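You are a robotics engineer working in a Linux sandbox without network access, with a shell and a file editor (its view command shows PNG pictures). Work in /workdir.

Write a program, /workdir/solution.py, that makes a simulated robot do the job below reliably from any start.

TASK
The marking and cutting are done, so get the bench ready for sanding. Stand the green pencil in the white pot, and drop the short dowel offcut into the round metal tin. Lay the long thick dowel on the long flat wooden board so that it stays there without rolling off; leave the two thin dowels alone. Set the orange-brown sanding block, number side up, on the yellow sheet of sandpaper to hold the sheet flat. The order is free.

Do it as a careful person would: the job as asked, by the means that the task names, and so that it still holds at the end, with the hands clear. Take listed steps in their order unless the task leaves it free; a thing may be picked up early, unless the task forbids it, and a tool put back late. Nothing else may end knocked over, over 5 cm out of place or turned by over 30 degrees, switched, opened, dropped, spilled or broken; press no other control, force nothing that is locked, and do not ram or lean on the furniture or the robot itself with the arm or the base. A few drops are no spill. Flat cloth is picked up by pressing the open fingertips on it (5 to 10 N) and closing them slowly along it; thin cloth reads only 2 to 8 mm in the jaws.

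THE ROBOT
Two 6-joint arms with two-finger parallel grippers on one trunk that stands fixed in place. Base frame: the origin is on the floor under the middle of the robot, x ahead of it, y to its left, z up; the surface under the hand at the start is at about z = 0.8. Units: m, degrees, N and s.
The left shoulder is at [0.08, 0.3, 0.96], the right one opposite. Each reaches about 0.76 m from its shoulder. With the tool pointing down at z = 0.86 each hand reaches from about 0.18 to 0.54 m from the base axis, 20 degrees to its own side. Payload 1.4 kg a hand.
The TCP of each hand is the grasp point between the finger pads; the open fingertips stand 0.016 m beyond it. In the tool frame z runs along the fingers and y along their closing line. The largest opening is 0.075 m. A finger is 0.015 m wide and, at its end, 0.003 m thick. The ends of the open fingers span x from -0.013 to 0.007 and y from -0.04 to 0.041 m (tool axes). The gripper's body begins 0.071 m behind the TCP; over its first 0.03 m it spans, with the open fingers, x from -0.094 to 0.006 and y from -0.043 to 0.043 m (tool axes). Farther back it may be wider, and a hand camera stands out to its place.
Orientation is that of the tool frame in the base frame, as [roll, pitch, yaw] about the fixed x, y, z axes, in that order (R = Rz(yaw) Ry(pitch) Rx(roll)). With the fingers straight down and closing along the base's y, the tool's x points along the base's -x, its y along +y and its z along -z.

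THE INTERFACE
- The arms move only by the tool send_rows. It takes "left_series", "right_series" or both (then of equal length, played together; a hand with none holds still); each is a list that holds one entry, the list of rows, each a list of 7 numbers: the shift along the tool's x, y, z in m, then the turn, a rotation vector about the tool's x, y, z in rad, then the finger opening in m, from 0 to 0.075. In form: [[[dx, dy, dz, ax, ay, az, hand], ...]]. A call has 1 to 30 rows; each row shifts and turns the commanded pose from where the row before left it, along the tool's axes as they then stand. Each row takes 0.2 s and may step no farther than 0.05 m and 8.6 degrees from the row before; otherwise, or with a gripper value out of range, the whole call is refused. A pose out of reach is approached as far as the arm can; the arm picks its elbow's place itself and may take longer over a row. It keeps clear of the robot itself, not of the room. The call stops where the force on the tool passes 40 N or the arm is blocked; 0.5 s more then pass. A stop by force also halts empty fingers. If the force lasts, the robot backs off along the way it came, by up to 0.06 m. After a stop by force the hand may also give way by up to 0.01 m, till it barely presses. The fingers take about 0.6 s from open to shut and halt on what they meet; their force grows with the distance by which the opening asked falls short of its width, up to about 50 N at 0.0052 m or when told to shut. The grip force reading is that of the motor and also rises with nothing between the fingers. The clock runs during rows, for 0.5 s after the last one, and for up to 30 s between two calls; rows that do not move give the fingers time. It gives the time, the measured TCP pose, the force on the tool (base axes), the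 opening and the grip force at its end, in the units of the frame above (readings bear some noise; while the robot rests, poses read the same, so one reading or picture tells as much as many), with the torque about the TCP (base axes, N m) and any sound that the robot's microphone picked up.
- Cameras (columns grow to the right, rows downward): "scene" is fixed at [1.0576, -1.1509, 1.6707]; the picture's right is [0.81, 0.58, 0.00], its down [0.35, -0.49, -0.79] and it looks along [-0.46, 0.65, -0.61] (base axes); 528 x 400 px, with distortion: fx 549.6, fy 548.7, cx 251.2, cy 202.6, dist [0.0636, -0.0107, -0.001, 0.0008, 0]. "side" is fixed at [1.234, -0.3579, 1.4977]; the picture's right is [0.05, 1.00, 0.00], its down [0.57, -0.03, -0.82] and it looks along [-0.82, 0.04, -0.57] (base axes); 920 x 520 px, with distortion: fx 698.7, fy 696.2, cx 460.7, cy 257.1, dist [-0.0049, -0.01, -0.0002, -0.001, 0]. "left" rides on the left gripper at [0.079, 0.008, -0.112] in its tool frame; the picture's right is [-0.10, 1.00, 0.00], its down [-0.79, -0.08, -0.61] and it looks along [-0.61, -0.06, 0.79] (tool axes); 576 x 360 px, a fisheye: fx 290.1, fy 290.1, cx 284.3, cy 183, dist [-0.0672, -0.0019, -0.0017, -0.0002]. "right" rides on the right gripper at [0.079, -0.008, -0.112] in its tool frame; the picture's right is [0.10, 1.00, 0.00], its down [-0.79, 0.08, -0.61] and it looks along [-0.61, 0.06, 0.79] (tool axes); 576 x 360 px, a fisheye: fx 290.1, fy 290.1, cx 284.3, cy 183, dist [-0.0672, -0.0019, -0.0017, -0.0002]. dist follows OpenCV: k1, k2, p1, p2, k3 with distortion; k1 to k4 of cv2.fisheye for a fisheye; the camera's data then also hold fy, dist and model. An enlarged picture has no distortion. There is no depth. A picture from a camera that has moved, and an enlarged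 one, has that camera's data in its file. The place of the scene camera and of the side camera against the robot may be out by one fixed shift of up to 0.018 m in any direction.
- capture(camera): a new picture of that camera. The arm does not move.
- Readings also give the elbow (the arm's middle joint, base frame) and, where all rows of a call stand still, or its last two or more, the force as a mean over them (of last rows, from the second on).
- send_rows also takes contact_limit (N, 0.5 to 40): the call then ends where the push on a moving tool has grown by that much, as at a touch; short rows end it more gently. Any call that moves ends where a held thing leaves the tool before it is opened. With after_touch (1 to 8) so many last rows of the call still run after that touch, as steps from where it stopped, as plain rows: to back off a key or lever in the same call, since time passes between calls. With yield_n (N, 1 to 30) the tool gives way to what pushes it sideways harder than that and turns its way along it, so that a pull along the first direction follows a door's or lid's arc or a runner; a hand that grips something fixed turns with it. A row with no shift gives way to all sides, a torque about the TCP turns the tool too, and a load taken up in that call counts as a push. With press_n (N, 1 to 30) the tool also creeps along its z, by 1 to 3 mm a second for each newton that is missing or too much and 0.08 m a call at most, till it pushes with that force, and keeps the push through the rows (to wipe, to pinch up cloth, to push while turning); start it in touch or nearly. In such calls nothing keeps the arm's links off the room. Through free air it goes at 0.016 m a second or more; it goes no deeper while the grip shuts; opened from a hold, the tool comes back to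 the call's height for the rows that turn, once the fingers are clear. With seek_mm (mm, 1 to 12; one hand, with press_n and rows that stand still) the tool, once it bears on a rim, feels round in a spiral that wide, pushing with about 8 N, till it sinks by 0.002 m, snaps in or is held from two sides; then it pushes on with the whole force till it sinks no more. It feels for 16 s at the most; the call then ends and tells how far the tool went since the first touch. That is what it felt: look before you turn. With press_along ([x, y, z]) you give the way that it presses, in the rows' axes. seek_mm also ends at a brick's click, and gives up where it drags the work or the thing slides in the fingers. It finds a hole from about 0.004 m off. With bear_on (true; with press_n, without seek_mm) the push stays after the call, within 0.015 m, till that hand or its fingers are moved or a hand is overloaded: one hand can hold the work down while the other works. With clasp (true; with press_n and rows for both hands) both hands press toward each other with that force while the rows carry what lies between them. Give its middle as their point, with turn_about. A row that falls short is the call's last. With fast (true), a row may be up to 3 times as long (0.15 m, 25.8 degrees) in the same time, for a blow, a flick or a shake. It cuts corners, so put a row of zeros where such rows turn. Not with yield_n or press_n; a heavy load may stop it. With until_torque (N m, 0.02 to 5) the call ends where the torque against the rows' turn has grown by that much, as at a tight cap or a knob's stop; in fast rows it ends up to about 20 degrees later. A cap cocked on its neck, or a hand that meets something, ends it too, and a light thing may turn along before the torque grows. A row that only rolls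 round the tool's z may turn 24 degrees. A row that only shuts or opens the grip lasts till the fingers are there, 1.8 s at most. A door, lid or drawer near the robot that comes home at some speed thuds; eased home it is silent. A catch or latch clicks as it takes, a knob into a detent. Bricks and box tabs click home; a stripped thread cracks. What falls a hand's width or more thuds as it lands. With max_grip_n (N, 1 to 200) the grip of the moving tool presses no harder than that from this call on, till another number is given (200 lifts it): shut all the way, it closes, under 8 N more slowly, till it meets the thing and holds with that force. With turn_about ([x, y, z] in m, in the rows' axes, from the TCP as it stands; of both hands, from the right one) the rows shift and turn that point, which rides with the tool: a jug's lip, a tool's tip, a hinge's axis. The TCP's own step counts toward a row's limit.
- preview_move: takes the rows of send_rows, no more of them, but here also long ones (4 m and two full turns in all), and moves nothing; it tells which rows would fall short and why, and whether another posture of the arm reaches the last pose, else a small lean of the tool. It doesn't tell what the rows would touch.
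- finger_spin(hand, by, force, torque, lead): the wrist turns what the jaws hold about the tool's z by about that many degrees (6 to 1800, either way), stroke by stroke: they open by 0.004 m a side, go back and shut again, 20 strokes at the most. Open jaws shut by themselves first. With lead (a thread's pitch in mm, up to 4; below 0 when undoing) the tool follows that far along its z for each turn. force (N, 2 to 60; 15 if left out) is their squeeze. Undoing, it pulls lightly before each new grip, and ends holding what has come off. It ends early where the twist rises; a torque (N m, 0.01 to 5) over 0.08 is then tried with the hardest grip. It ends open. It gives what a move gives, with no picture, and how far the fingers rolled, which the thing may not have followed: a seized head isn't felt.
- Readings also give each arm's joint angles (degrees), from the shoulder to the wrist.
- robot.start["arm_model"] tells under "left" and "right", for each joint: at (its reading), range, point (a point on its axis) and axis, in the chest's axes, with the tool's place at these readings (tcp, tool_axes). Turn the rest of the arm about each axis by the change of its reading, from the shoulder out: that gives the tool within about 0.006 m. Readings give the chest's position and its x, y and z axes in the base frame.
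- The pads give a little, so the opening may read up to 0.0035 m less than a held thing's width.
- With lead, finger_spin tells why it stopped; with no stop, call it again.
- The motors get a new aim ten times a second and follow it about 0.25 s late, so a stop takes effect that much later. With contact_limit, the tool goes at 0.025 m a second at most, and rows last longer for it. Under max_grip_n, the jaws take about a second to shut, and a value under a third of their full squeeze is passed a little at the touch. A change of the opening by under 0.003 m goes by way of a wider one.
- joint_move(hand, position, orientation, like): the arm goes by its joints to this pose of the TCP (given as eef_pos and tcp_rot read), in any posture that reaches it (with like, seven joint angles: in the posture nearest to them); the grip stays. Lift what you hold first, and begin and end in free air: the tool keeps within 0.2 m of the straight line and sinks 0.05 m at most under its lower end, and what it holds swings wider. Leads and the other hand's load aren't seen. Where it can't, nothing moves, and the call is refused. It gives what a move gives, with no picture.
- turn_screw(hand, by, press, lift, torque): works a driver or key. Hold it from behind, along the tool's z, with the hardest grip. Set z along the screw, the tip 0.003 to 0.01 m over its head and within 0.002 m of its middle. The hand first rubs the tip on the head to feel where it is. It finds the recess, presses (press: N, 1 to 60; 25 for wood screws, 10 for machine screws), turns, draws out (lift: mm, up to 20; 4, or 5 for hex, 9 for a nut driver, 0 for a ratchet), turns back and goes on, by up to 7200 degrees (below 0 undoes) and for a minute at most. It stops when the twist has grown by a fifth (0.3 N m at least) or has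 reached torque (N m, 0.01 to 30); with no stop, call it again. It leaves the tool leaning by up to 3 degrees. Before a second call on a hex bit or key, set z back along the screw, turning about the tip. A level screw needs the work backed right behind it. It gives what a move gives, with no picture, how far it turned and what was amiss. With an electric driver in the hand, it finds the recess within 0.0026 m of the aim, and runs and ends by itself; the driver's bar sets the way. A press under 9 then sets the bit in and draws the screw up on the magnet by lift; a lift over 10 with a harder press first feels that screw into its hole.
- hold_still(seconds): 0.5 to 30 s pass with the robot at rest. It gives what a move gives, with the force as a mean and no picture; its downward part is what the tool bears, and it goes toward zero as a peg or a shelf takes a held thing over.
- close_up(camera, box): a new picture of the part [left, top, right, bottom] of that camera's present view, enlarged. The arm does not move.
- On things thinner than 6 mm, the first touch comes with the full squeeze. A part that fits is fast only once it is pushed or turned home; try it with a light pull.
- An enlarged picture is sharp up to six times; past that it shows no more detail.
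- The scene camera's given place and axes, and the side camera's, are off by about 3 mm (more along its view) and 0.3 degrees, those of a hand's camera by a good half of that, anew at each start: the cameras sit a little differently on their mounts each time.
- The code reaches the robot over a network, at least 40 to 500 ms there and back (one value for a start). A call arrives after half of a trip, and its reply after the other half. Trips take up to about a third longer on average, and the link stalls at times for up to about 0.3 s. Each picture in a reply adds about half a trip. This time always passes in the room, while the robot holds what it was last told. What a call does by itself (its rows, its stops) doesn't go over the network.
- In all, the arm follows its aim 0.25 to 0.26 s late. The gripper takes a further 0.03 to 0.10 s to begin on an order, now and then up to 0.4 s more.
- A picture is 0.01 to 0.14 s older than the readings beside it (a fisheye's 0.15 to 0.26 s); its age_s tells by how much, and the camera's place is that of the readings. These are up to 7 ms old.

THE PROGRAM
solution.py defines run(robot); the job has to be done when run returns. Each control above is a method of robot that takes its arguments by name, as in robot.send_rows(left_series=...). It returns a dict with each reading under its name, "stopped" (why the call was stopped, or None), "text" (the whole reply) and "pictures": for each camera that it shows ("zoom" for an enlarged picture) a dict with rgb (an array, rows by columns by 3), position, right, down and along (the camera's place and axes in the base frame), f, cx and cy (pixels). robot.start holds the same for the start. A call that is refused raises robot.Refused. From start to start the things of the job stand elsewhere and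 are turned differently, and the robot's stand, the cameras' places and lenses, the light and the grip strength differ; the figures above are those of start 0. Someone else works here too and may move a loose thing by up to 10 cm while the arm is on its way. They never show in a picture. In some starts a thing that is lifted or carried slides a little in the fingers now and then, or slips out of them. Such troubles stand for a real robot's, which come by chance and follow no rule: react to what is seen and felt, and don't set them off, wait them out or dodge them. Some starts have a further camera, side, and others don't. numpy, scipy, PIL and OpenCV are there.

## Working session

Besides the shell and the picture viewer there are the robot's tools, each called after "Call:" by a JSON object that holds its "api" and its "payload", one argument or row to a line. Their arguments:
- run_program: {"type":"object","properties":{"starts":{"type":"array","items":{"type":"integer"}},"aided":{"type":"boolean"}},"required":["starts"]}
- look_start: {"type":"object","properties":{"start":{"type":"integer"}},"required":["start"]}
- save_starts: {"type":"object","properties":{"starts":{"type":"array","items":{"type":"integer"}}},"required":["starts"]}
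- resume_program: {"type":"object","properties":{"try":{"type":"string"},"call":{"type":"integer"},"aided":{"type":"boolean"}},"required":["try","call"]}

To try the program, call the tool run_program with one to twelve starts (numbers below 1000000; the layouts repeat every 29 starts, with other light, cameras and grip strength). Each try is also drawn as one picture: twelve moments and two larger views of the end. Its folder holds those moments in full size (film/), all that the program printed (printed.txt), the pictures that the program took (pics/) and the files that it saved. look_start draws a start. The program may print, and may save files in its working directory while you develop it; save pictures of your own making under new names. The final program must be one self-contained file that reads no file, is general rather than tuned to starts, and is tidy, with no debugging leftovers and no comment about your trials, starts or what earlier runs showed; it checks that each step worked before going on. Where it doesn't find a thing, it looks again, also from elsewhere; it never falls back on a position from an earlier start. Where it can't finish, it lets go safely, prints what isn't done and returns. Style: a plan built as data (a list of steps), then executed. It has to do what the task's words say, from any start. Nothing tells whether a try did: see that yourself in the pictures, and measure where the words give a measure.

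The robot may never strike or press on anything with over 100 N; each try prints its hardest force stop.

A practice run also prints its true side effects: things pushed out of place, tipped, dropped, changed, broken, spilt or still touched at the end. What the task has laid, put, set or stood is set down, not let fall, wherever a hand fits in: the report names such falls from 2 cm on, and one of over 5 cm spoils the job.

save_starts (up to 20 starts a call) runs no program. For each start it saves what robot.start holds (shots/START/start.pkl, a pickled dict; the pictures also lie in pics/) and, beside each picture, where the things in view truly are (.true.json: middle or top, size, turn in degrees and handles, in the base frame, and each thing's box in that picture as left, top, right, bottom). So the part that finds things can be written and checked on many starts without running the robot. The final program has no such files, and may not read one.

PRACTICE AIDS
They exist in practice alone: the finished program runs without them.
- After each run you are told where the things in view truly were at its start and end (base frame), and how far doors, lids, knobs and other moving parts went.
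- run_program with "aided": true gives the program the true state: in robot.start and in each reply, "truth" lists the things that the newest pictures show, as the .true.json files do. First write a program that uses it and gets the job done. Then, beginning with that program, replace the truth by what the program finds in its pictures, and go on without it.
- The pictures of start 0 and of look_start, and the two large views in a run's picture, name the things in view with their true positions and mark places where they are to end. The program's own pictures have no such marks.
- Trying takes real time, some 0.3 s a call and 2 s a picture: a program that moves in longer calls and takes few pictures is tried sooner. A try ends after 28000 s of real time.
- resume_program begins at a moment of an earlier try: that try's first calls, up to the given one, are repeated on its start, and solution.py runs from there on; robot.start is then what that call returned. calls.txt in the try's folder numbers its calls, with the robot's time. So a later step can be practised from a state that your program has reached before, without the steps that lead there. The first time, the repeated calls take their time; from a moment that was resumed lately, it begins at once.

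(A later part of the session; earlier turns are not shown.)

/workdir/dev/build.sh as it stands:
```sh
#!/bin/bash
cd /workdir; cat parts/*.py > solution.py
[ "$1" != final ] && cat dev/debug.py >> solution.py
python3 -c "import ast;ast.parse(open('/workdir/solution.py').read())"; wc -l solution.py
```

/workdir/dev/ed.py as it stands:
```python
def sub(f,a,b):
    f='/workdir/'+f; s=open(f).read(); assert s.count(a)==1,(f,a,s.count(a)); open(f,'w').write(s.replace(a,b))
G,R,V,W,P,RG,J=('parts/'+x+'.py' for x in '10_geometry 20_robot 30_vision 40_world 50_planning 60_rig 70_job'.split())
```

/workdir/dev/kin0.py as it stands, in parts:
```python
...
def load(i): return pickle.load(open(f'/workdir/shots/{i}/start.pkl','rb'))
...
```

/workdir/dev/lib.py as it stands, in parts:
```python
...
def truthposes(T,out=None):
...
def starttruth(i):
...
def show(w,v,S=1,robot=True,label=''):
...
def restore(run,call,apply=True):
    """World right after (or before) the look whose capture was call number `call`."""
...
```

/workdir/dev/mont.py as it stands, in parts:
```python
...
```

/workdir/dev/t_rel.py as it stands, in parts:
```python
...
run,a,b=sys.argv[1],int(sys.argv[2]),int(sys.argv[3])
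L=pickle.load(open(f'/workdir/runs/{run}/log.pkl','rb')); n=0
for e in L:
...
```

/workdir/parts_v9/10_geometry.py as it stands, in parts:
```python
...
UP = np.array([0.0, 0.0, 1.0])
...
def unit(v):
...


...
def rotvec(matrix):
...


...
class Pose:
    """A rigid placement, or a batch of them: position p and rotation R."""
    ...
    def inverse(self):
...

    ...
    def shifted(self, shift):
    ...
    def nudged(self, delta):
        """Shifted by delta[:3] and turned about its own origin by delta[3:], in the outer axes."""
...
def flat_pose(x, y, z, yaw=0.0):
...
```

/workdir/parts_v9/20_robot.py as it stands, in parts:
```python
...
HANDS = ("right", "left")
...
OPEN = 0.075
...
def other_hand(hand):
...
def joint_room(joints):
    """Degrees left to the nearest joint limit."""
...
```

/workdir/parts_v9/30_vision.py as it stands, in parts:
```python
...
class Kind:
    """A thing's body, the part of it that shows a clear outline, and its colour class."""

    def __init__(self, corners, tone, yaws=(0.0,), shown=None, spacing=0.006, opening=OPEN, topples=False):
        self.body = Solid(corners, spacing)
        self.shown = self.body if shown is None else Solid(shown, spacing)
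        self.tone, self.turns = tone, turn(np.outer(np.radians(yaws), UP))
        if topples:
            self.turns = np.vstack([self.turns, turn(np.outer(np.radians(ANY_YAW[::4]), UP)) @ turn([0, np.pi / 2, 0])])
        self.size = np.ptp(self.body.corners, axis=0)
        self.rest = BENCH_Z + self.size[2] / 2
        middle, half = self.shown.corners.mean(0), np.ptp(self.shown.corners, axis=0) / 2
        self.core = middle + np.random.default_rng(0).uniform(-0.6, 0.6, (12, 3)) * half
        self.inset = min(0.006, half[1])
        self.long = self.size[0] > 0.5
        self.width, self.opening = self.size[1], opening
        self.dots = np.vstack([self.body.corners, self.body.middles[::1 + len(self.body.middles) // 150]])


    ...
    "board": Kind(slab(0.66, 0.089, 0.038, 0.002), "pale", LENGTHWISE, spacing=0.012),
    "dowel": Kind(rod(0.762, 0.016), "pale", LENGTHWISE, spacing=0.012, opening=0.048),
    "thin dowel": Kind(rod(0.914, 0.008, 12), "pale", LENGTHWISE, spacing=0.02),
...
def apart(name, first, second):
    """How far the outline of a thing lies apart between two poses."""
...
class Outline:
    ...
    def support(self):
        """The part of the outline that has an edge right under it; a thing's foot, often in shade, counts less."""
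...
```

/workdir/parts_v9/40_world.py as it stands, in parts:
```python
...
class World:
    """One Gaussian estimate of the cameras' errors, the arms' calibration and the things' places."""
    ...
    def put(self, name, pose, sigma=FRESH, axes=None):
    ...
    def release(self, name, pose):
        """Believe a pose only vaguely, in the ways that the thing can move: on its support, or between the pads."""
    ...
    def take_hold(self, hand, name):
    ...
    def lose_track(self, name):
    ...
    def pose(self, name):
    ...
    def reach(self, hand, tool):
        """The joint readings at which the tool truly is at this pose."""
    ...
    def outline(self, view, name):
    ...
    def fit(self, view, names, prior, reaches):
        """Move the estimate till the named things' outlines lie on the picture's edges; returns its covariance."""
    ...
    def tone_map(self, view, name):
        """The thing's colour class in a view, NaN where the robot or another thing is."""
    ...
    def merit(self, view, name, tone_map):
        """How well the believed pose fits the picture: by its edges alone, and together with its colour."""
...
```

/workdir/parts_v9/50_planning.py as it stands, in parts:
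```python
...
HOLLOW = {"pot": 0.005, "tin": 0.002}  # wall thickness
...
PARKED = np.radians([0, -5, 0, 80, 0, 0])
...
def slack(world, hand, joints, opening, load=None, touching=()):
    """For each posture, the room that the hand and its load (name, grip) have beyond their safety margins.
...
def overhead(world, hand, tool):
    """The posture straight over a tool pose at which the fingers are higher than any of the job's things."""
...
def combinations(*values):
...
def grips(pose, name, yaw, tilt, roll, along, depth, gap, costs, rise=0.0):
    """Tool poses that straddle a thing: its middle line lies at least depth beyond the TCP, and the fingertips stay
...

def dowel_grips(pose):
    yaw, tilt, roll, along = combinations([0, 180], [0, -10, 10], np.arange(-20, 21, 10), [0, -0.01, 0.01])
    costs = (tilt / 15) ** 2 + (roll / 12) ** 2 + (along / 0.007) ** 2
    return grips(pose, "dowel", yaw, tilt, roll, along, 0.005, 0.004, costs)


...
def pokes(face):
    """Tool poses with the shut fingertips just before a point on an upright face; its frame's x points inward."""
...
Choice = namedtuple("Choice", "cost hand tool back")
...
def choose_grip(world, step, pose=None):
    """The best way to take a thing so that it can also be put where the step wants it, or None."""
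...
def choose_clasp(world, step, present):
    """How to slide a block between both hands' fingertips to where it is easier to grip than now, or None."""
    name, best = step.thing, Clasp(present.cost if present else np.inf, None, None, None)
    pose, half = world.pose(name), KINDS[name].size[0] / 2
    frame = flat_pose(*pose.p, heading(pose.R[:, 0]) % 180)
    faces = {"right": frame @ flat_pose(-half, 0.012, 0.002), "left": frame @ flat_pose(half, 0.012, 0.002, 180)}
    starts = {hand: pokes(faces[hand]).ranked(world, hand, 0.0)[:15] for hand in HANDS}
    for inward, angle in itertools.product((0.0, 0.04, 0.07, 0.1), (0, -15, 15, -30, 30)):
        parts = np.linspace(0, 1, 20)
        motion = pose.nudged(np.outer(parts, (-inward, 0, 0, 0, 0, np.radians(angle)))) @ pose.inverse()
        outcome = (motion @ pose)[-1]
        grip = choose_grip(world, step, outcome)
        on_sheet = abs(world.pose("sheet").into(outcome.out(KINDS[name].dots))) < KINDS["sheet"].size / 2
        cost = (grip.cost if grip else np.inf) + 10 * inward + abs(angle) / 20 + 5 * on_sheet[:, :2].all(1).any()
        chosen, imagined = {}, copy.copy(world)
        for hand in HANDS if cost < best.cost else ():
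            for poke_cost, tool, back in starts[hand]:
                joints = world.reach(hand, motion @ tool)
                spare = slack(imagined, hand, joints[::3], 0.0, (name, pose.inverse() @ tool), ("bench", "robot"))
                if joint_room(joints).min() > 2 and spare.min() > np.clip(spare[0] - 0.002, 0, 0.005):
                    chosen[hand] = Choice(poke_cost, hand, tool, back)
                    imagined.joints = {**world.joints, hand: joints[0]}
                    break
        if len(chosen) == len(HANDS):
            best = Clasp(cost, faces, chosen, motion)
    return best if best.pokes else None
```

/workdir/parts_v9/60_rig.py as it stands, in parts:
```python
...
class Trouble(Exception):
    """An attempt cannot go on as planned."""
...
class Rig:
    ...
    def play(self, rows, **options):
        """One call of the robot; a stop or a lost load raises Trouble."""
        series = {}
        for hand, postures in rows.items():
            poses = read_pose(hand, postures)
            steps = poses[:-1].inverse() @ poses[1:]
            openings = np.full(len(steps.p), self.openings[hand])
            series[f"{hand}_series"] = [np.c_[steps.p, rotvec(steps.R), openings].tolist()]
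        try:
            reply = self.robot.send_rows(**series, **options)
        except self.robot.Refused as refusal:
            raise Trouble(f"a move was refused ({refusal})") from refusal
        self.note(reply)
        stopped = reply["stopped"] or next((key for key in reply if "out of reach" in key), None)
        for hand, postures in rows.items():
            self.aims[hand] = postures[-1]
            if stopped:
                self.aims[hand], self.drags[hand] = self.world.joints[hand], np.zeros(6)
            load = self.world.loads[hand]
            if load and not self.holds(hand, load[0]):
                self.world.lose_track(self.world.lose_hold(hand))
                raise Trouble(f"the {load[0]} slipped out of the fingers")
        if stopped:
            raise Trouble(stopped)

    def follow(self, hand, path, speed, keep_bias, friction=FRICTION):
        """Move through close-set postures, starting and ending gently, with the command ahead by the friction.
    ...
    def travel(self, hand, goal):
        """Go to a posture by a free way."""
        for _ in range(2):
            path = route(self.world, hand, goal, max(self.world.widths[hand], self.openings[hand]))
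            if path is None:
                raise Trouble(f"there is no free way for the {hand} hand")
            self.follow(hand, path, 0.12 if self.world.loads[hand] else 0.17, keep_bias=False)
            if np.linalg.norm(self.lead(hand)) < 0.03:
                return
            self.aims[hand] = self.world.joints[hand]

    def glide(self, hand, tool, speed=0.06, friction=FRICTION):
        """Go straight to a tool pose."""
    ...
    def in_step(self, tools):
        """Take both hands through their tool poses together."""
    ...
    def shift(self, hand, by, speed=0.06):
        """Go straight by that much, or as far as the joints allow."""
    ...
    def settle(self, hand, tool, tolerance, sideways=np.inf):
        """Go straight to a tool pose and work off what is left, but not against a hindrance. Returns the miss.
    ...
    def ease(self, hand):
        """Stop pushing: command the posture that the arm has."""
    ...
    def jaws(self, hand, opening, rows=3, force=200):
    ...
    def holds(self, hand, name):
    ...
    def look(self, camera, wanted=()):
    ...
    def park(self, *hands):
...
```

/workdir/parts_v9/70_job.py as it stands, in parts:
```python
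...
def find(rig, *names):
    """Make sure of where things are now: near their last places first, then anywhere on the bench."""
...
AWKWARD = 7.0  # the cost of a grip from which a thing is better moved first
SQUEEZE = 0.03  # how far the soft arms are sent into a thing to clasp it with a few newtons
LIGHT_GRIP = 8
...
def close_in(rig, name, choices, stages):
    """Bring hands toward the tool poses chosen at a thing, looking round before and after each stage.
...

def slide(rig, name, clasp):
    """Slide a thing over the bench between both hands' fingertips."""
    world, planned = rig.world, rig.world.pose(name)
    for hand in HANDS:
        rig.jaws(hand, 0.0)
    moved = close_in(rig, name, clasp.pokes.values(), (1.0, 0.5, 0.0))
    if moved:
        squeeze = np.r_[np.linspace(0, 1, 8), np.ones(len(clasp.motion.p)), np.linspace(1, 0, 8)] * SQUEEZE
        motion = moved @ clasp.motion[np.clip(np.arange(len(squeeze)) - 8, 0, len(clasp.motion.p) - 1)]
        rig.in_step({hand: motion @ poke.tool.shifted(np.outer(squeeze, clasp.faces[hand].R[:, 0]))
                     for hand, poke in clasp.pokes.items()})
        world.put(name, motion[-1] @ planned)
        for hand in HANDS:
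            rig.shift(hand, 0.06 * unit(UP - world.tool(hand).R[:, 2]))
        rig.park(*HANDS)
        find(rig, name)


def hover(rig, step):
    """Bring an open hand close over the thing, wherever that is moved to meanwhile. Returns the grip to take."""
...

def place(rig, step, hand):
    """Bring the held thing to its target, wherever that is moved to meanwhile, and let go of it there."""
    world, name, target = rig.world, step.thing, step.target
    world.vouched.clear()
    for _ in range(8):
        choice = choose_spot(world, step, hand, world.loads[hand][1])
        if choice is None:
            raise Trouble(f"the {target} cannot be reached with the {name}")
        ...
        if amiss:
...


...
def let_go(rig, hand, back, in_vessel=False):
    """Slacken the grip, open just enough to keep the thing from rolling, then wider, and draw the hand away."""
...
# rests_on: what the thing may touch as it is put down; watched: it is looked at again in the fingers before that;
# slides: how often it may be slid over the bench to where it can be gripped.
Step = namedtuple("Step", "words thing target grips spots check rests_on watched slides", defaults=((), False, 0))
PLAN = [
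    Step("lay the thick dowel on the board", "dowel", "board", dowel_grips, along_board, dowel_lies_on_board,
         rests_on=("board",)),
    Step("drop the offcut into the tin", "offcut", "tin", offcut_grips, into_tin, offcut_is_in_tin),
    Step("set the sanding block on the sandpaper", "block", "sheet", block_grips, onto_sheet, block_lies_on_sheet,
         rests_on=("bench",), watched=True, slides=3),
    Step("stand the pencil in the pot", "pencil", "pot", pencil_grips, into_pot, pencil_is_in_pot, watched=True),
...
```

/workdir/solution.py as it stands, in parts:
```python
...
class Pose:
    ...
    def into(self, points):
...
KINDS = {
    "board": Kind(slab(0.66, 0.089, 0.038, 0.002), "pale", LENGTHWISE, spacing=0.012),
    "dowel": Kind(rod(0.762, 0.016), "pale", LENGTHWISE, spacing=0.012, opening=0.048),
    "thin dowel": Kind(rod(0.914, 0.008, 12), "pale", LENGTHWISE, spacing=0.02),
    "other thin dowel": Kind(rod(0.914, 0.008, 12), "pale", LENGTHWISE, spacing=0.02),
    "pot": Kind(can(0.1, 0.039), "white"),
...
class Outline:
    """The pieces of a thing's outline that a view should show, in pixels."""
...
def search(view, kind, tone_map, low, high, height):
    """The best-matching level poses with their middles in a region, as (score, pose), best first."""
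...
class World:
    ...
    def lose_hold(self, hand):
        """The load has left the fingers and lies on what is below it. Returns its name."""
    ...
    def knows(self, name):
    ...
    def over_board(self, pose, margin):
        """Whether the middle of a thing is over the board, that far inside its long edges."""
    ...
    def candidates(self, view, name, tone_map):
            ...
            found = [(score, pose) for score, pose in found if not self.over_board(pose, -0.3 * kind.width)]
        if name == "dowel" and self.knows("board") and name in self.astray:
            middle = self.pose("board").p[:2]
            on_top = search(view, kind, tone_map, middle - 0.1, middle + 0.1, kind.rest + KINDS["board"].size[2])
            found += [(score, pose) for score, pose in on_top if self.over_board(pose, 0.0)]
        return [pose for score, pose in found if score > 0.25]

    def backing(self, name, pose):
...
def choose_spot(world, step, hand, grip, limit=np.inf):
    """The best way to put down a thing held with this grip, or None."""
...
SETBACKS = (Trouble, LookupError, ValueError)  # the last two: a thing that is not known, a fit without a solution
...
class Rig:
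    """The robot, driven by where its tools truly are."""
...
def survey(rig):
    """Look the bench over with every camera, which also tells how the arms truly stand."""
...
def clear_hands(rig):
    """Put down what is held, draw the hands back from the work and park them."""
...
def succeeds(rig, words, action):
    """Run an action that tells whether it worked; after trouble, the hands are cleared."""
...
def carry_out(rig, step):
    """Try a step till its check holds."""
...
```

```bash
cd /workdir; export OPENBLAS_NUM_THREADS=1; cat > dev/t_on.py <<'E'
from lib import *
for run,calls in (('036_start335',(50,51,55,58,61,63,65,68)),('036_start340',None)):
    L=pickle.load(open(f'/workdir/runs/{run}/log.pkl','rb'))
    T={}
    for e in L[-12:]:
        if e[0]!='look': truthposes(e[2].get('truth',[]),T)
    calls=calls or [e[1]['call'] for e in L if e[0]=='look' and 48<e[1]['call']<70]
    for c in calls:
        w,v,pic,a,r=restore(run,c)
        tm=w.tone_map(v,'dowel'); true=w.pose('board')@T['board'].inverse()@T['dowel']
        w.release('dowel',true); w.fit(v,['dowel'],w.mean.copy(),(5,3,2)); s,m=w.merit(v,'dowel',tm)
        out=f'{run} {c} {v.camera} true: sup {s:.2f} merit {m:.2f} share {w.outline(v,"dowel").share:.2f} off {apart("dowel",true,w.pose("dowel"))*1e3:.0f} | '
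        t=time.process_time(); B=w.pose('board'); sc=[]
        for y in np.arange(-.04,.041,.004):
            w.put('dowel',B@flat_pose(0,y,.035)); sc.append(int(w.outline(v,'dowel').support()*9.99))
        print(out,''.join(map(str,sc)),f'{time.process_time()-t:.2f}')
E
python3 dev/t_on.py
```

```text
036_start335 50 scene true: sup 1.00 merit 1.11 share 1.00 off 2 |  022991000000023200000 0.06
036_start335 51 side true: sup 1.00 merit 1.09 share 1.00 off 2 |  034790000000014200000 0.06
036_start335 55 right true: sup 1.00 merit 0.73 share 0.24 off 0 |  000000000000000020000 0.05
036_start335 58 right true: sup 0.99 merit 0.79 share 0.36 off 2 |  004040000000000400000 0.04
036_start335 61 right true: sup 0.97 merit 1.02 share 0.80 off 5 |  000022000000001000200 0.04
036_start335 63 right true: sup 1.00 merit 0.82 share 0.27 off 1 |  000830000000210000000 0.05
036_start335 65 right true: sup 0.97 merit 0.76 share 0.27 off 3 |  003090000000000200000 0.05
036_start335 68 left true: sup 0.90 merit 0.78 share 0.47 off 3 |  110580000000000440000 0.05
036_start340 50 scene true: sup 0.99 merit 1.12 share 1.00 off 4 |  013861000000340000001 0.06
036_start340 51 side true: sup 0.97 merit 1.06 share 1.00 off 6 |  135872000000013410000 0.06
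036_start340 52 scene true: sup 0.98 merit 1.11 share 1.00 off 4 |  013861000000340000001 0.06
036_start340 53 side true: sup 0.97 merit 1.05 share 1.00 off 6 |  134972000000013410000 0.06
036_start340 55 right true: sup 1.00 merit 0.71 share 0.22 off 4 |  000100000000000040000 0.05
036_start340 58 right true: sup 0.98 merit 0.79 share 0.37 off 4 |  004120000000000400000 0.05
036_start340 61 right true: sup 0.79 merit 0.74 share 0.49 off 4 |  000330000000021000000 0.05
036_start340 63 right true: sup 0.00 merit 0.02 share 0.11 off 3 |  041900000000000000000 0.04
036_start340 65 right true: sup 0.97 merit 0.76 share 0.24 off 6 |  212091000000011201301 0.04
036_start340 68 left true: sup 1.00 merit 0.86 share 0.48 off 4 |  272290000000004200000 0.04
```

```bash
cd /workdir; export OPENBLAS_NUM_THREADS=1; cat > dev/e.py <<'E'
from ed import *
sub(W,'''        if name == "dowel" and self.knows("board") and name in self.astray:
            middle = self.pose("board").p[:2]
            on_top = search(view, kind, tone_map, middle - 0.1, middle + 0.1, kind.rest + KINDS["board"].size[2])
            found += [(score, pose) for score, pose in on_top if self.over_board(pose, 0.0)]
        return [pose for score, pose in found if score > 0.25]
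''','''        if name == "dowel" and self.knows("board") and self.knows(name) and name in self.astray:
            found += self.along_board(view, name)
        return [pose for score, pose in found if score > 0.25]

    def along_board(self, view, name):
        """The likeliest poses of a long thing on the board, as (score, pose); pale on pale, only its edges show."""
        board, height = self.pose("board"), (KINDS["board"].size[2] + KINDS[name].size[2]) / 2
        along = board.into(self.pose(name).p)[0]
        poses = [board @ flat_pose(along, across, height, yaw)
                 for across in np.arange(-0.04, 0.041, 0.005) for yaw in np.arange(-6, 6.1, 0.75)]
        scores = np.array([Outline(view, KINDS[name], pose, view.robot_parts).support() for pose in poses])
        return [(scores[k], poses[k]) for k in np.argsort(-scores)[:2]]
''')
sub(W,'def along_board(self','def on_board(self')
sub(W,'self.along_board(view','self.on_board(view')
E
cd dev && python3 e.py && cd .. && cat > dev/t_on2.py <<'E'
from lib import *
for run in ('036_start335','036_start340'):
    L=pickle.load(open(f'/workdir/runs/{run}/log.pkl','rb'))
    T={}
    for e in L[-12:]:
        if e[0]!='look': truthposes(e[2].get('truth',[]),T)
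    for c in [e[1]['call'] for e in L if e[0]=='look' and 48<e[1]['call']<70]:
        t=time.process_time(); w,v,pic,a,r=restore(run,c)
        true=w.pose('board')@T['board'].inverse()@T['dowel']
        print(run,c,v.camera,'dowel' in v.seen,f'{apart("dowel",true,w.pose("dowel"))*1e3:.0f}',true.into(w.pose('dowel').p)*1e3,f'{time.process_time()-t:.1f}')
E
python3 dev/t_on2.py; dev/build.sh; cat dev/exp_dow.py >> solution.py
```

```text
036_start335 50 scene True 2 [-0.8  0.3 -0. ] 2.1
036_start335 51 side True 2 [ 1.4  0.4 -0. ] 1.7
036_start335 52 scene True 2 [-1.1  0.3 -0. ] 1.7
036_start335 53 side True 2 [1.3 0.5 0. ] 1.8
036_start335 55 right False 62 [ -0.3 -49.5  35. ] 2.4
036_start335 58 right False 62 [ -0.3 -49.3  35. ] 1.1
036_start335 61 right True 2 [1.4 0.8 0. ] 2.5
036_start335 63 right False 62 [ -0.7 -48.6  35. ] 1.5
036_start335 65 right False 62 [ -0.5 -49.2  35. ] 1.5
036_start335 68 left False 62 [ -0.5 -49.3  35. ] 1.3
036_start340 50 scene True 4 [-1.4 -0.6 -0. ] 1.9
036_start340 51 side True 6 [-5.2 -0.3  0. ] 1.8
036_start340 52 scene True 4 [-1.4 -0.6 -0. ] 1.6
036_start340 53 side True 7 [-5.5 -0.4 -0. ] 1.8
036_start340 55 right False 66 [ -4.9 -50.9  32.7] 2.2
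036_start340 58 right False 66 [ -4.9 -51.1  32.7] 1.3
036_start340 61 right False 66 [ -4.9 -50.9  32.7] 1.3
036_start340 63 right False 66 [ -5.1 -50.9  32.7] 1.4
036_start340 65 right False 66 [ -5.1 -51.2  32.7] 1.5
036_start340 68 left True 6 [-4.1  0.   0. ] 1.3
1882 solution.py
```

Call:
{"api": "run_program", "payload": {
  "starts": [335,340],
  "aided": true
}}

```text
start 335: the program ran to its end; ended at 435 s after 290 calls; force stops 0; side effects: none; picture: runs/037_start335/film.png
truly, at the start (base frame, m): pencil middle [0.512, -0.416, 0.804], turned -106.0 degrees; pen pot middle [0.622, -0.64, 0.85], turned -112.0 degrees; dowel end middle [0.683, -0.431, 0.815], turned 58.0 degrees; scrap tin middle [0.635, -0.307, 0.835], turned -127.0 degrees; thick four-spot dowel middle [0.45, -0.38, 0.816], turned 90.0 degrees; backer board top top [0.331, -0.382, 0.838], turned 93.0 degrees; coarse sanding block middle [0.488, 0.088, 0.816], turned -6.0 degrees; sandpaper sheet middle [0.57, -0.16, 0.8], its own corners [[0.649, -0.204, 0.8], [0.629, -0.091, 0.8], [0.491, -0.115, 0.8], [0.511, -0.229, 0.8]], 100% lying open; tape measure middle [0.34, 0.27, 0.833], turned 110.0 degrees; sander switch middle [0.451, 0.457, 0.887], slid to 0.0 (shut 0.0, open 0.016); palm sander middle [0.415, 0.474, 0.867], turned 164.0 degrees; battery pack middle [0.339, 0.518, 0.885], turned 162.0 degrees; backer board middle [0.331, -0.382, 0.819], turned 93.0 degrees; fine sanding block middle [0.7, 0.28, 0.816], turned 82.0 degrees; cordless drill middle [0.399, -0.908, 0.936], turned -62.0 degrees; battery pack middle [0.398, -0.906, 0.823], turned -62.0 degrees
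truly, at the end (base frame, m): pencil middle [0.512, -0.416, 0.804], turned -106.0 degrees; pen pot middle [0.622, -0.64, 0.85], turned -112.0 degrees; dowel end middle [0.683, -0.431, 0.815], turned 58.0 degrees; scrap tin middle [0.635, -0.307, 0.835], turned -127.0 degrees; thick four-spot dowel middle [0.347, -0.378, 0.854], turned 93.0 degrees; backer board top top [0.331, -0.382, 0.838], turned 93.0 degrees; coarse sanding block middle [0.488, 0.088, 0.816], turned -6.0 degrees; sandpaper sheet middle [0.57, -0.16, 0.8], its own corners [[0.649, -0.204, 0.8], [0.629, -0.091, 0.8], [0.491, -0.115, 0.8], [0.511, -0.229, 0.8]], 100% lying open; tape measure middle [0.34, 0.27, 0.833], turned 110.0 degrees; backer board middle [0.331, -0.382, 0.819], turned 93.0 degrees; sander switch middle [0.451, 0.457, 0.887], slid to 0.0 (shut 0.0, open 0.016); battery pack middle [0.339, 0.518, 0.885], turned 162.0 degrees; palm sander middle [0.415, 0.474, 0.867], turned 164.0 degrees
truly, parts that move: sander switch slides from 0 (shut) to 16 (open) mm: 0 at the start, 0 to 0 on the way, 0 at the end; drill direction switch slides from -6 (shut) to 6 (open) mm: 6 at the start, 6 to 6 on the way, 6 at the end
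v 0.02 gap 0.035 ['23/0/y0t0', '23/0/y0t0', '23/0/y0t0', '23/0/y0t0', '23/0/y0t0']
#50 JUMP scene dowel 64 
v 0.04 gap 0.015 ['26/0/y0t0', '26/0/y0t0', '26/0/y0t0', '26/0/y0t0', '26/0/y0t0']
#81 JUMP scene dowel 60 
v 0.04 gap 0.035 ['21/0/y0t0', '21/0/y0t0', '21/0/y0t0', '21/0/y0t0', '21/0/y0t0']
#112 JUMP scene dowel 72 
v 0.06 gap 0.015 ['24/0/y1t1', '24/0/y1t1', '24/0/y1t1', '24/0/y1t1', '24/0/y1t1']
#143 JUMP scene dowel 67 
the dowel slipped out of the fingers
v 0.08 gap 0.015 ['5/0/y0t101', '5/0/y0t101', '5/0/y0t101', '5/0/y0t101', '5/0/y0t101']
#198 JUMP scene dowel 87 
v 0.08 gap 0.035 ['23/0/y0t101', '23/0/y0t101', '23/0/y0t101', '23/0/y0t101', '23/0/y0t101']
#229 JUMP scene dowel 76 
v 0.11 gap 0.015 ['20/0/y0t147', '20/0/y0t147', '20/0/y0t147', '20/0/y0t147', '20/0/y0t147']
#260 JUMP scene dowel 76 
v 0.11 gap 0.035 ['16/0/y0t146', '16/0/y0t146', '16/0/y0t146', '16/0/y0t146', '16/0/y0t146']

start 340: the program ran to its end; ended at 508 s after 298 calls; force stops 0; side effects: rail on the floor; picture: runs/037_start340/film.png
truly, at the start (base frame, m): pencil middle [0.47, -0.41, 0.804], turned 90.0 degrees; pen pot middle [0.492, -0.68, 0.85], turned 8.0 degrees; dowel end middle [0.601, -0.494, 0.815], turned -54.0 degrees; scrap tin middle [0.539, -0.326, 0.835], turned -87.0 degrees; thick four-spot dowel middle [0.4, -0.38, 0.816], turned 90.0 degrees; backer board top top [0.281, -0.382, 0.838], turned 93.0 degrees; coarse sanding block middle [0.584, -0.006, 0.816], turned -142.0 degrees; sandpaper sheet middle [0.52, -0.16, 0.8], its own corners [[0.599, -0.204, 0.8], [0.579, -0.091, 0.8], [0.441, -0.115, 0.8], [0.461, -0.229, 0.8]], 100% lying open; tape measure middle [0.29, 0.27, 0.833], turned 110.0 degrees; backer board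 middle [0.281, -0.382, 0.819], turned 93.0 degrees; sander switch middle [0.401, 0.457, 0.887], slid to 0.0 (shut 0.0, open 0.016); palm sander middle [0.365, 0.474, 0.867], turned 164.0 degrees; battery pack middle [0.289, 0.518, 0.885], turned 162.0 degrees; fine sanding block middle [0.65, 0.28, 0.816], turned 82.0 degrees; thin dowel middle [0.697, -0.29, 0.808], turned 90.0 degrees; thin dowel middle [0.736, -0.32, 0.808], turned 90.0 degrees
truly, at the end (base frame, m): pencil middle [0.47, -0.41, 0.804], turned 90.0 degrees; pen pot middle [0.492, -0.68, 0.85], turned 8.0 degrees; dowel end middle [0.601, -0.494, 0.815], turned -54.0 degrees; scrap tin middle [0.539, -0.326, 0.835], turned -87.0 degrees; backer board top top [0.281, -0.382, 0.838], turned 93.0 degrees; coarse sanding block middle [0.584, -0.006, 0.816], turned -142.0 degrees; sandpaper sheet middle [0.52, -0.16, 0.8], its own corners [[0.599, -0.204, 0.8], [0.579, -0.091, 0.8], [0.441, -0.115, 0.8], [0.461, -0.229, 0.8]], 100% lying open; tape measure middle [0.29, 0.27, 0.833], turned 110.0 degrees; sander switch middle [0.401, 0.457, 0.887], slid to 0.0 (shut 0.0, open 0.016); backer board middle [0.281, -0.382, 0.819], turned 93.0 degrees; palm sander middle [0.365, 0.474, 0.867], turned 164.0 degrees; battery pack middle [0.289, 0.518, 0.885], turned 162.0 degrees; fine sanding block middle [0.65, 0.28, 0.816], turned 82.0 degrees
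truly, parts that move: sander switch slides from 0 (shut) to 16 (open) mm: 0 at the start, 0 to 0 on the way, 0 at the end
v 0.02 gap 0.035 ['25/0/y0t0', '25/0/y0t0', '25/0/y0t0', '25/0/y0t0', '25/0/y0t0']
#50 JUMP scene dowel 63 
v 0.04 gap 0.015 ['27/0/y0t0', '27/0/y0t0', '27/0/y0t0', '27/0/y0t0', '27/0/y0t0']
#81 JUMP scene dowel 58 
v 0.04 gap 0.035 ['28/0/y0t0', '28/0/y0t0', '28/0/y0t0', '28/0/y0t0', '28/0/y0t0']
#112 JUMP scene dowel 69 
v 0.06 gap 0.015 ['18/0/y1t25', '15/0/y1t34', '15/0/y1t34', '15/0/y1t34', '15/0/y1t34']
#143 JUMP scene dowel 74 
v 0.06 gap 0.035 ['24/0/y0t34', '24/0/y0t34', '24/0/y0t34', '24/0/y0t34', '24/0/y0t34']
#174 JUMP scene dowel 73 
the dowel slipped out of the fingers
#191 STOPPED stopped in row 2 (right hand): the held thing left the tool; the commanded pose is now the measured one
While clearing the right hand: stopped in row 2 (right hand): the held thing left the tool; the commanded pose is now the measured one
v 0.08 gap 0.035 ['32/0/y0t56', '32/0/y0t56', '32/0/y0t56', '32/0/y0t56', '32/0/y0t56']
#227 JUMP scene dowel 69 
v 0.11 gap 0.015 ['-5/0/y0t178', '-145/-328/y-9t157', '-109/-820/y-15t40', '-7/-838/y-16t52', '12/-838/y-16t122']
the dowel cannot be found
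```

```bash
cd /workdir; export OPENBLAS_NUM_THREADS=1; cat > dev/e.py <<'E'
from ed import *
sub(V,'''    """A thing's body, the part of it that shows a clear outline, and its colour class."""

    def __init__(self, corners, tone, yaws=(0.0,), shown=None, spacing=0.006, opening=OPEN, topples=False):''',
'''    """A thing's body, the part of it that shows a clear outline, its colour class, and how fast it is carried."""

    def __init__(self, corners, tone, yaws=(0.0,), shown=None, spacing=0.006, opening=OPEN, topples=False, pace=0.12):''')
sub(V,'self.width, self.opening = self.size[1], opening','self.width, self.opening, self.pace = self.size[1], opening, pace')
sub(V,'''spacing=0.012, opening=0.048),''','''spacing=0.012, opening=0.048, pace=0.035),  # it rolls easily''')
sub(RG,'''            self.follow(hand, path, 0.12 if self.world.loads[hand] else 0.17, keep_bias=False)
''','''            load = self.world.loads[hand]
            self.follow(hand, path, KINDS[load[0]].pace if load else 0.17, keep_bias=False)
''')
sub(P,'''def dowel_grips(pose):
    yaw, tilt, roll, along = combinations([0, 180], [0, -10, 10], np.arange(-20, 21, 10), [0, -0.01, 0.01])
    costs = (tilt / 15) ** 2 + (roll / 12) ** 2 + (along / 0.007) ** 2
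    return grips(pose, "dowel", yaw, tilt, roll, along, 0.005, 0.004, costs)
''','''def dowel_grips(pose, place=0.0):
    yaw, tilt, roll, along = combinations([0, 180], [0, -10, 10], np.arange(-20, 21, 10), [0, -0.01, 0.01])
    costs = (tilt / 15) ** 2 + (roll / 12) ** 2 + (along / 0.007) ** 2
    return grips(pose, "dowel", yaw, tilt, roll, place + along, 0.005, 0.004, costs)
''')
sub(P,'''    return best if best.pokes else None
''','''    return best if best.pokes else None


Swing = namedtuple("Swing", "cost grip motion")


def choose_swing(world, step, present):
    """How to swing a long thing by one end, about the other, to where it is easier to grip than now, or None."""
    name, best = step.thing, Swing(present.cost if present else np.inf, None, None)
    kind, pose = KINDS[name], world.pose(name)
    for end, angle in itertools.product(np.array([-0.5, 0.5]) * kind.size[0], np.radians([-3, 3, -5, 5, -7, 7])):
        pivot = Pose(pose.p - end * pose.R[:, 0])
        motion = pivot.nudged(np.outer(np.linspace(0, angle, 8), np.r_[0, 0, 0, UP])) @ pivot.inverse()
        outcome = choose_grip(world, step, motion[-1] @ pose)
        for hand in HANDS if outcome else ():
            ranked = step.grips(pose, 0.94 * end).ranked(world, hand, kind.opening, None, (name, "bench"))
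            for cost, tool, back in ranked[:4]:
                joints, total = world.reach(hand, motion @ tool), outcome.cost + 0.3 * cost + 5 * abs(angle)
                spare = slack(world, hand, joints, kind.opening, (name, pose.inverse() @ tool), ("bench",))
                if total < best.cost and joint_room(joints).min() > 2 and spare.min() > min(spare[0], 0) - 0.003:
                    best = Swing(total, Choice(cost, hand, tool, back), motion[-1])
    return best if best.grip else None
''')
s=open('/workdir/'+J).read()
a=s.index('def slide(rig, name, clasp):'); b=s.index('def place(rig, step, hand):')
new='''def hover(rig, name, choice):
    """Bring an open hand close over a thing. Returns the grip, moved along with the thing, or None."""
    rig.park(other_hand(choice.hand))
    rig.jaws(choice.hand, KINDS[name].opening)
    moved = close_in(rig, name, [choice], (1.0, 0.65))
    return moved and choice._replace(tool=moved @ choice.tool)


def grasp(rig, name, grip):
    """Go down round a thing and shut the fingers on it."""
    world, hand = rig.world, grip.hand
    for part, tolerance, sideways in ((0.45, 0.004, 0.0015), (0.2, 0.005, 0.002), (0.0, 0.003, 0.002)):
        if rig.settle(hand, grip.tool.shifted(part * grip.back), tolerance, sideways) > 0.009:
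            raise Trouble(f"the fingers do not get down round the {name}")
    rig.jaws(hand, 0.0, 5)
    if not rig.holds(hand, name):
        raise Trouble(f"the fingers missed the {name}")
    tool = world.tool(hand)
    world.put(name, world.pose(name).shifted(-tool.R[:, 1] * tool.into(world.pose(name).p)[1]))
    world.origins[name] = world.pose(name)
    world.take_hold(hand, name)
    rig.ease(hand)


def slide(rig, step, present):
    """Slide a thing over the bench between both hands' fingertips. Returns whether that was worth trying."""
    world, name = rig.world, step.thing
    clasp, planned = choose_clasp(world, step, present), world.pose(name)
    if clasp is None:
        return False
    for hand in HANDS:
        rig.jaws(hand, 0.0)
    moved = close_in(rig, name, clasp.pokes.values(), (1.0, 0.5, 0.0))
    if moved:
        squeeze = np.r_[np.linspace(0, 1, 8), np.ones(len(clasp.motion.p)), np.linspace(1, 0, 8)] * SQUEEZE
        motion = moved @ clasp.motion[np.clip(np.arange(len(squeeze)) - 8, 0, len(clasp.motion.p) - 1)]
        rig.in_step({hand: motion @ poke.tool.shifted(np.outer(squeeze, clasp.faces[hand].R[:, 0]))
                     for hand, poke in clasp.pokes.items()})
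        world.put(name, motion[-1] @ planned)
        for hand in HANDS:
            rig.shift(hand, 0.06 * unit(UP - world.tool(hand).R[:, 2]))
        rig.park(*HANDS)
        find(rig, name)
    return True


def swing(rig, step, present):
    """Draw one end of a long thing away from what its middle lies against. Returns whether that was worth trying."""
    world, name = rig.world, step.thing
    plan = choose_swing(world, step, present)
    grip = plan and hover(rig, name, plan.grip)
    if grip:
        grasp(rig, name, grip)
        rig.glide(grip.hand, plan.motion @ world.tool(grip.hand), KINDS[name].pace)
        rig.ease(grip.hand)
        let_go(rig, grip.hand, UP)
        rig.park(grip.hand)
        world.lose_track(name)
        find(rig, name)
    return plan is not None


def get_over(rig, step):
    """Bring an open hand over the step's thing, wherever that is moved to meanwhile. Returns the grip to take."""
    remedies = REMEDIES if step.remedy else 0
    for _ in range(6 + remedies):
        choice = choose_grip(rig.world, step)
        if remedies and (choice is None or choice.cost > AWKWARD) and step.remedy(rig, step, choice):
            remedies -= 1
        elif choice is None:
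            raise Trouble(f"the {step.thing} cannot be gripped where it is")
        elif grip := hover(rig, step.thing, choice):
            return grip
    raise Trouble(f"the hand does not get over the {step.thing}")


def pick(rig, step):
    """Take the step's thing and lift it a little. Returns the hand that holds it."""
    world, name = rig.world, step.thing
    world.vouched.clear()
    find(rig, name, step.target)
    grip = get_over(rig, step)
    grasp(rig, name, grip)
    rig.shift(grip.hand, 0.045 * unit(grip.back))
    rig.look(grip.hand, [name])
    if step.target in HOLLOW:
        rig.travel(grip.hand, overhead(world, grip.hand, world.tool(grip.hand)))
    return grip.hand


'''
open('/workdir/'+J,'w').write(s[:a]+new+s[b:])
sub(J,'''SQUEEZE = 0.03 ''','''REMEDIES = 3  # how often it may be moved for that
SQUEEZE = 0.03 ''')
sub(J,'''# slides: how often it may be slid over the bench to where it can be gripped.
Step = namedtuple("Step", "words thing target grips spots check rests_on watched slides", defaults=((), False, 0))''',
'''# remedy: how it is moved over the bench where it lies badly for a grip.
Step = namedtuple("Step", "words thing target grips spots check rests_on watched remedy", defaults=((), False, None))''')
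sub(J,'''rests_on=("board",)),''','''rests_on=("board",), remedy=swing),''')
sub(J,'watched=True, slides=3','watched=True, remedy=slide')
E
cd dev && python3 e.py && cd .. && grep -n "def find\|def carry_out\|def succeeds" parts/*.py; python3 --version; cat > dev/t_sw.py <<'E'
from lib import *
for i in range(0,29,2):
    T=starttruth(i); w=World(); w.astray=set()
    for h in HANDS: w.joints[h]=PARKED.copy(); w.widths[h]=OPEN
    for n,p in T.items(): w.put(n,p)
    B=w.pose('board'); s=np.sign(B.R[0,1]); o=''
    for gap,al in ((0,0),(.008,.03),(.014,0),(.02,-.03)):
        w.put('dowel',B@flat_pose(al,s*(.0445+.016+gap),-.003)); t=time.process_time()
        c=choose_grip(w,PLAN[0]); p=choose_swing(w,PLAN[0],c) if c is None or c.cost>AWKWARD else 0
        o+=f' | {gap*1e3:.0f}: grip {c and round(c.cost,1)}'+(' NONE' if p is None else f' swing {p.cost:.1f} {p.grip.hand[0]} y{p.grip.tool.p[1]:.2f} a{np.degrees(rotvec(p.motion.R)[2]):.0f} {time.process_time()-t:.1f}s' if p else '')
    print(i,o)
E
python3 dev/t_sw.py
```

```text
parts/70_job.py:57:def find(rig, *names):
parts/70_job.py:387:def succeeds(rig, words, action):
parts/70_job.py:397:def carry_out(rig, step):
Python 3.13.15
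0  | 0: grip None swing 0.6 r y0.03 a-5 1.3s | 8: grip None swing 0.4 l y0.06 a-5 1.0s | 14: grip 10.7 swing 0.4 r y0.03 a-3 1.1s | 20: grip 2.8
2  | 0: grip None swing 0.8 r y0.08 a-5 1.1s | 8: grip None swing 0.4 l y0.11 a-5 1.0s | 14: grip None swing 0.6 r y-0.63 a3 1.1s | 20: grip 2.8
4  | 0: grip None swing 0.5 r y0.03 a-5 1.3s | 8: grip None swing 0.4 l y0.06 a-5 1.3s | 14: grip 7.5 swing 0.3 r y0.03 a-3 1.3s | 20: grip 2.8
6  | 0: grip None swing 0.6 r y-0.02 a-5 0.8s | 8: grip None swing 0.6 l y0.01 a-5 0.9s | 14: grip None swing 0.4 r y-0.02 a-3 0.8s | 20: grip 3.7
8  | 0: grip None swing 0.6 r y0.03 a-5 1.0s | 8: grip None swing 0.4 l y0.06 a-5 0.9s | 14: grip 10.7 swing 0.4 r y0.03 a-3 0.9s | 20: grip 2.8
10  | 0: grip None swing 0.5 r y-0.02 a-5 1.0s | 8: grip None swing 0.4 l y0.01 a-5 0.9s | 14: grip 9.6 swing 0.3 r y-0.02 a-3 0.9s | 20: grip 2.8
12  | 0: grip None swing 0.5 r y-0.02 a-5 1.3s | 8: grip None swing 0.4 r y0.01 a-5 1.2s | 14: grip 7.3 swing 0.3 r y-0.02 a-3 1.2s | 20: grip 2.8
14  | 0: grip None swing 0.5 r y0.03 a-5 1.1s | 8: grip None swing 0.4 l y0.06 a-5 1.0s | 14: grip 7.5 swing 0.3 r y0.03 a-3 1.2s | 20: grip 2.8
16  | 0: grip None swing 0.5 r y-0.02 a-5 0.9s | 8: grip None swing 0.4 l y0.01 a-5 0.9s | 14: grip 9.6 swing 0.3 r y-0.02 a-3 0.9s | 20: grip 2.8
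18  | 0: grip None swing 0.5 r y-0.02 a-5 0.9s | 8: grip None swing 0.4 l y0.01 a-5 0.8s | 14: grip 9.6 swing 0.3 r y-0.02 a-3 0.8s | 20: grip 2.8
20  | 0: grip None swing 0.5 r y-0.02 a-5 1.0s | 8: grip None swing 0.4 l y0.01 a-5 0.9s | 14: grip 9.6 swing 0.3 r y-0.02 a-3 1.0s | 20: grip 2.8
22  | 0: grip None swing 0.5 r y-0.59 a5 1.2s | 8: grip None swing 0.4 l y0.16 a-5 1.0s | 14: grip 7.7 swing 0.3 r y-0.59 a3 1.1s | 20: grip 2.8
24  | 0: grip None swing 0.5 r y-0.02 a-5 1.2s | 8: grip None swing 0.4 r y0.01 a-5 1.2s | 14: grip 7.3 swing 0.3 r y-0.02 a-3 1.1s | 20: grip 2.8
26  | 0: grip None swing 0.5 r y-0.02 a-5 1.1s | 8: grip None swing 0.4 r y0.01 a-5 1.2s | 14: grip 7.3 swing 0.3 r y-0.02 a-3 1.2s | 20: grip 2.8
28  | 0: grip None swing 0.5 r y-0.02 a-5 1.1s | 8: grip None swing 0.4 l y0.01 a-5 0.9s | 14: grip 9.6 swing 0.3 r y-0.02 a-3 1.0s | 20: grip 2.8
```

```bash
cd /workdir; cat > dev/exp_dow2.py <<'E'


# ---- experiment: let the dowel fall near the board's edge, then do the step as usual
def _truth(r,n):
    t=[x for x in r.get('truth',[]) if x['name']==n]
    return t[0] if t else None
def _where(robot):
    r=robot.capture(camera='scene'); t,b=_truth(r,'thick four-spot dowel'),_truth(r,'backer board')
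    if not(t and b): return None
    B=flat_pose(*b['centre'],b['yaw']%180); p=B.into(np.array(t['centre']))
    return f"across {-p[1]*1e3:.0f} along {p[0]*1e3:.0f} z {(p[2]-.035)*1e3:.0f} yaw {(t['yaw']-b['yaw']+90)%180-90:.0f}"
_sw=swing
def _dsw(rig,*a):
    r=_sw(rig,*a); print(_N[0],'swing',r,_where(rig.robot)); return r
PLAN[0]=PLAN[0]._replace(remedy=_dsw)
def _run(robot):
    rig=Rig(robot); survey(rig); step=PLAN[0]; w=rig.world
    for off in (.066,.056,.047,.041):
        try:
            hand=pick(rig,step); c=choose_spot(w,step,hand,w.loads[hand][1])
            out=unit(w.pose('board').R[:,1]*np.sign(w.pose('board').R[0,1]))
            end=c.tool.shifted(UP*.03+out*off)
            rig.travel(hand,w.reach(hand,end.shifted(out*.02))); rig.glide(hand,end,.035)
            w.lose_track(w.lose_hold(hand)); rig.jaws(hand,.05); rig.jaws(hand,.0); clear_hands(rig)
            print(_N[0],'dropped at',off,'->',_where(robot))
            if not succeeds(rig,step.words,step.check): carry_out(rig,step)
            print(_N[0],'end',_where(robot))
        except SETBACKS as e:
            print(e); clear_hands(rig)
            if 'found' in str(e): break
E
dev/build.sh; cat dev/exp_dow2.py >> solution.py
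```

```text
1933 solution.py
```

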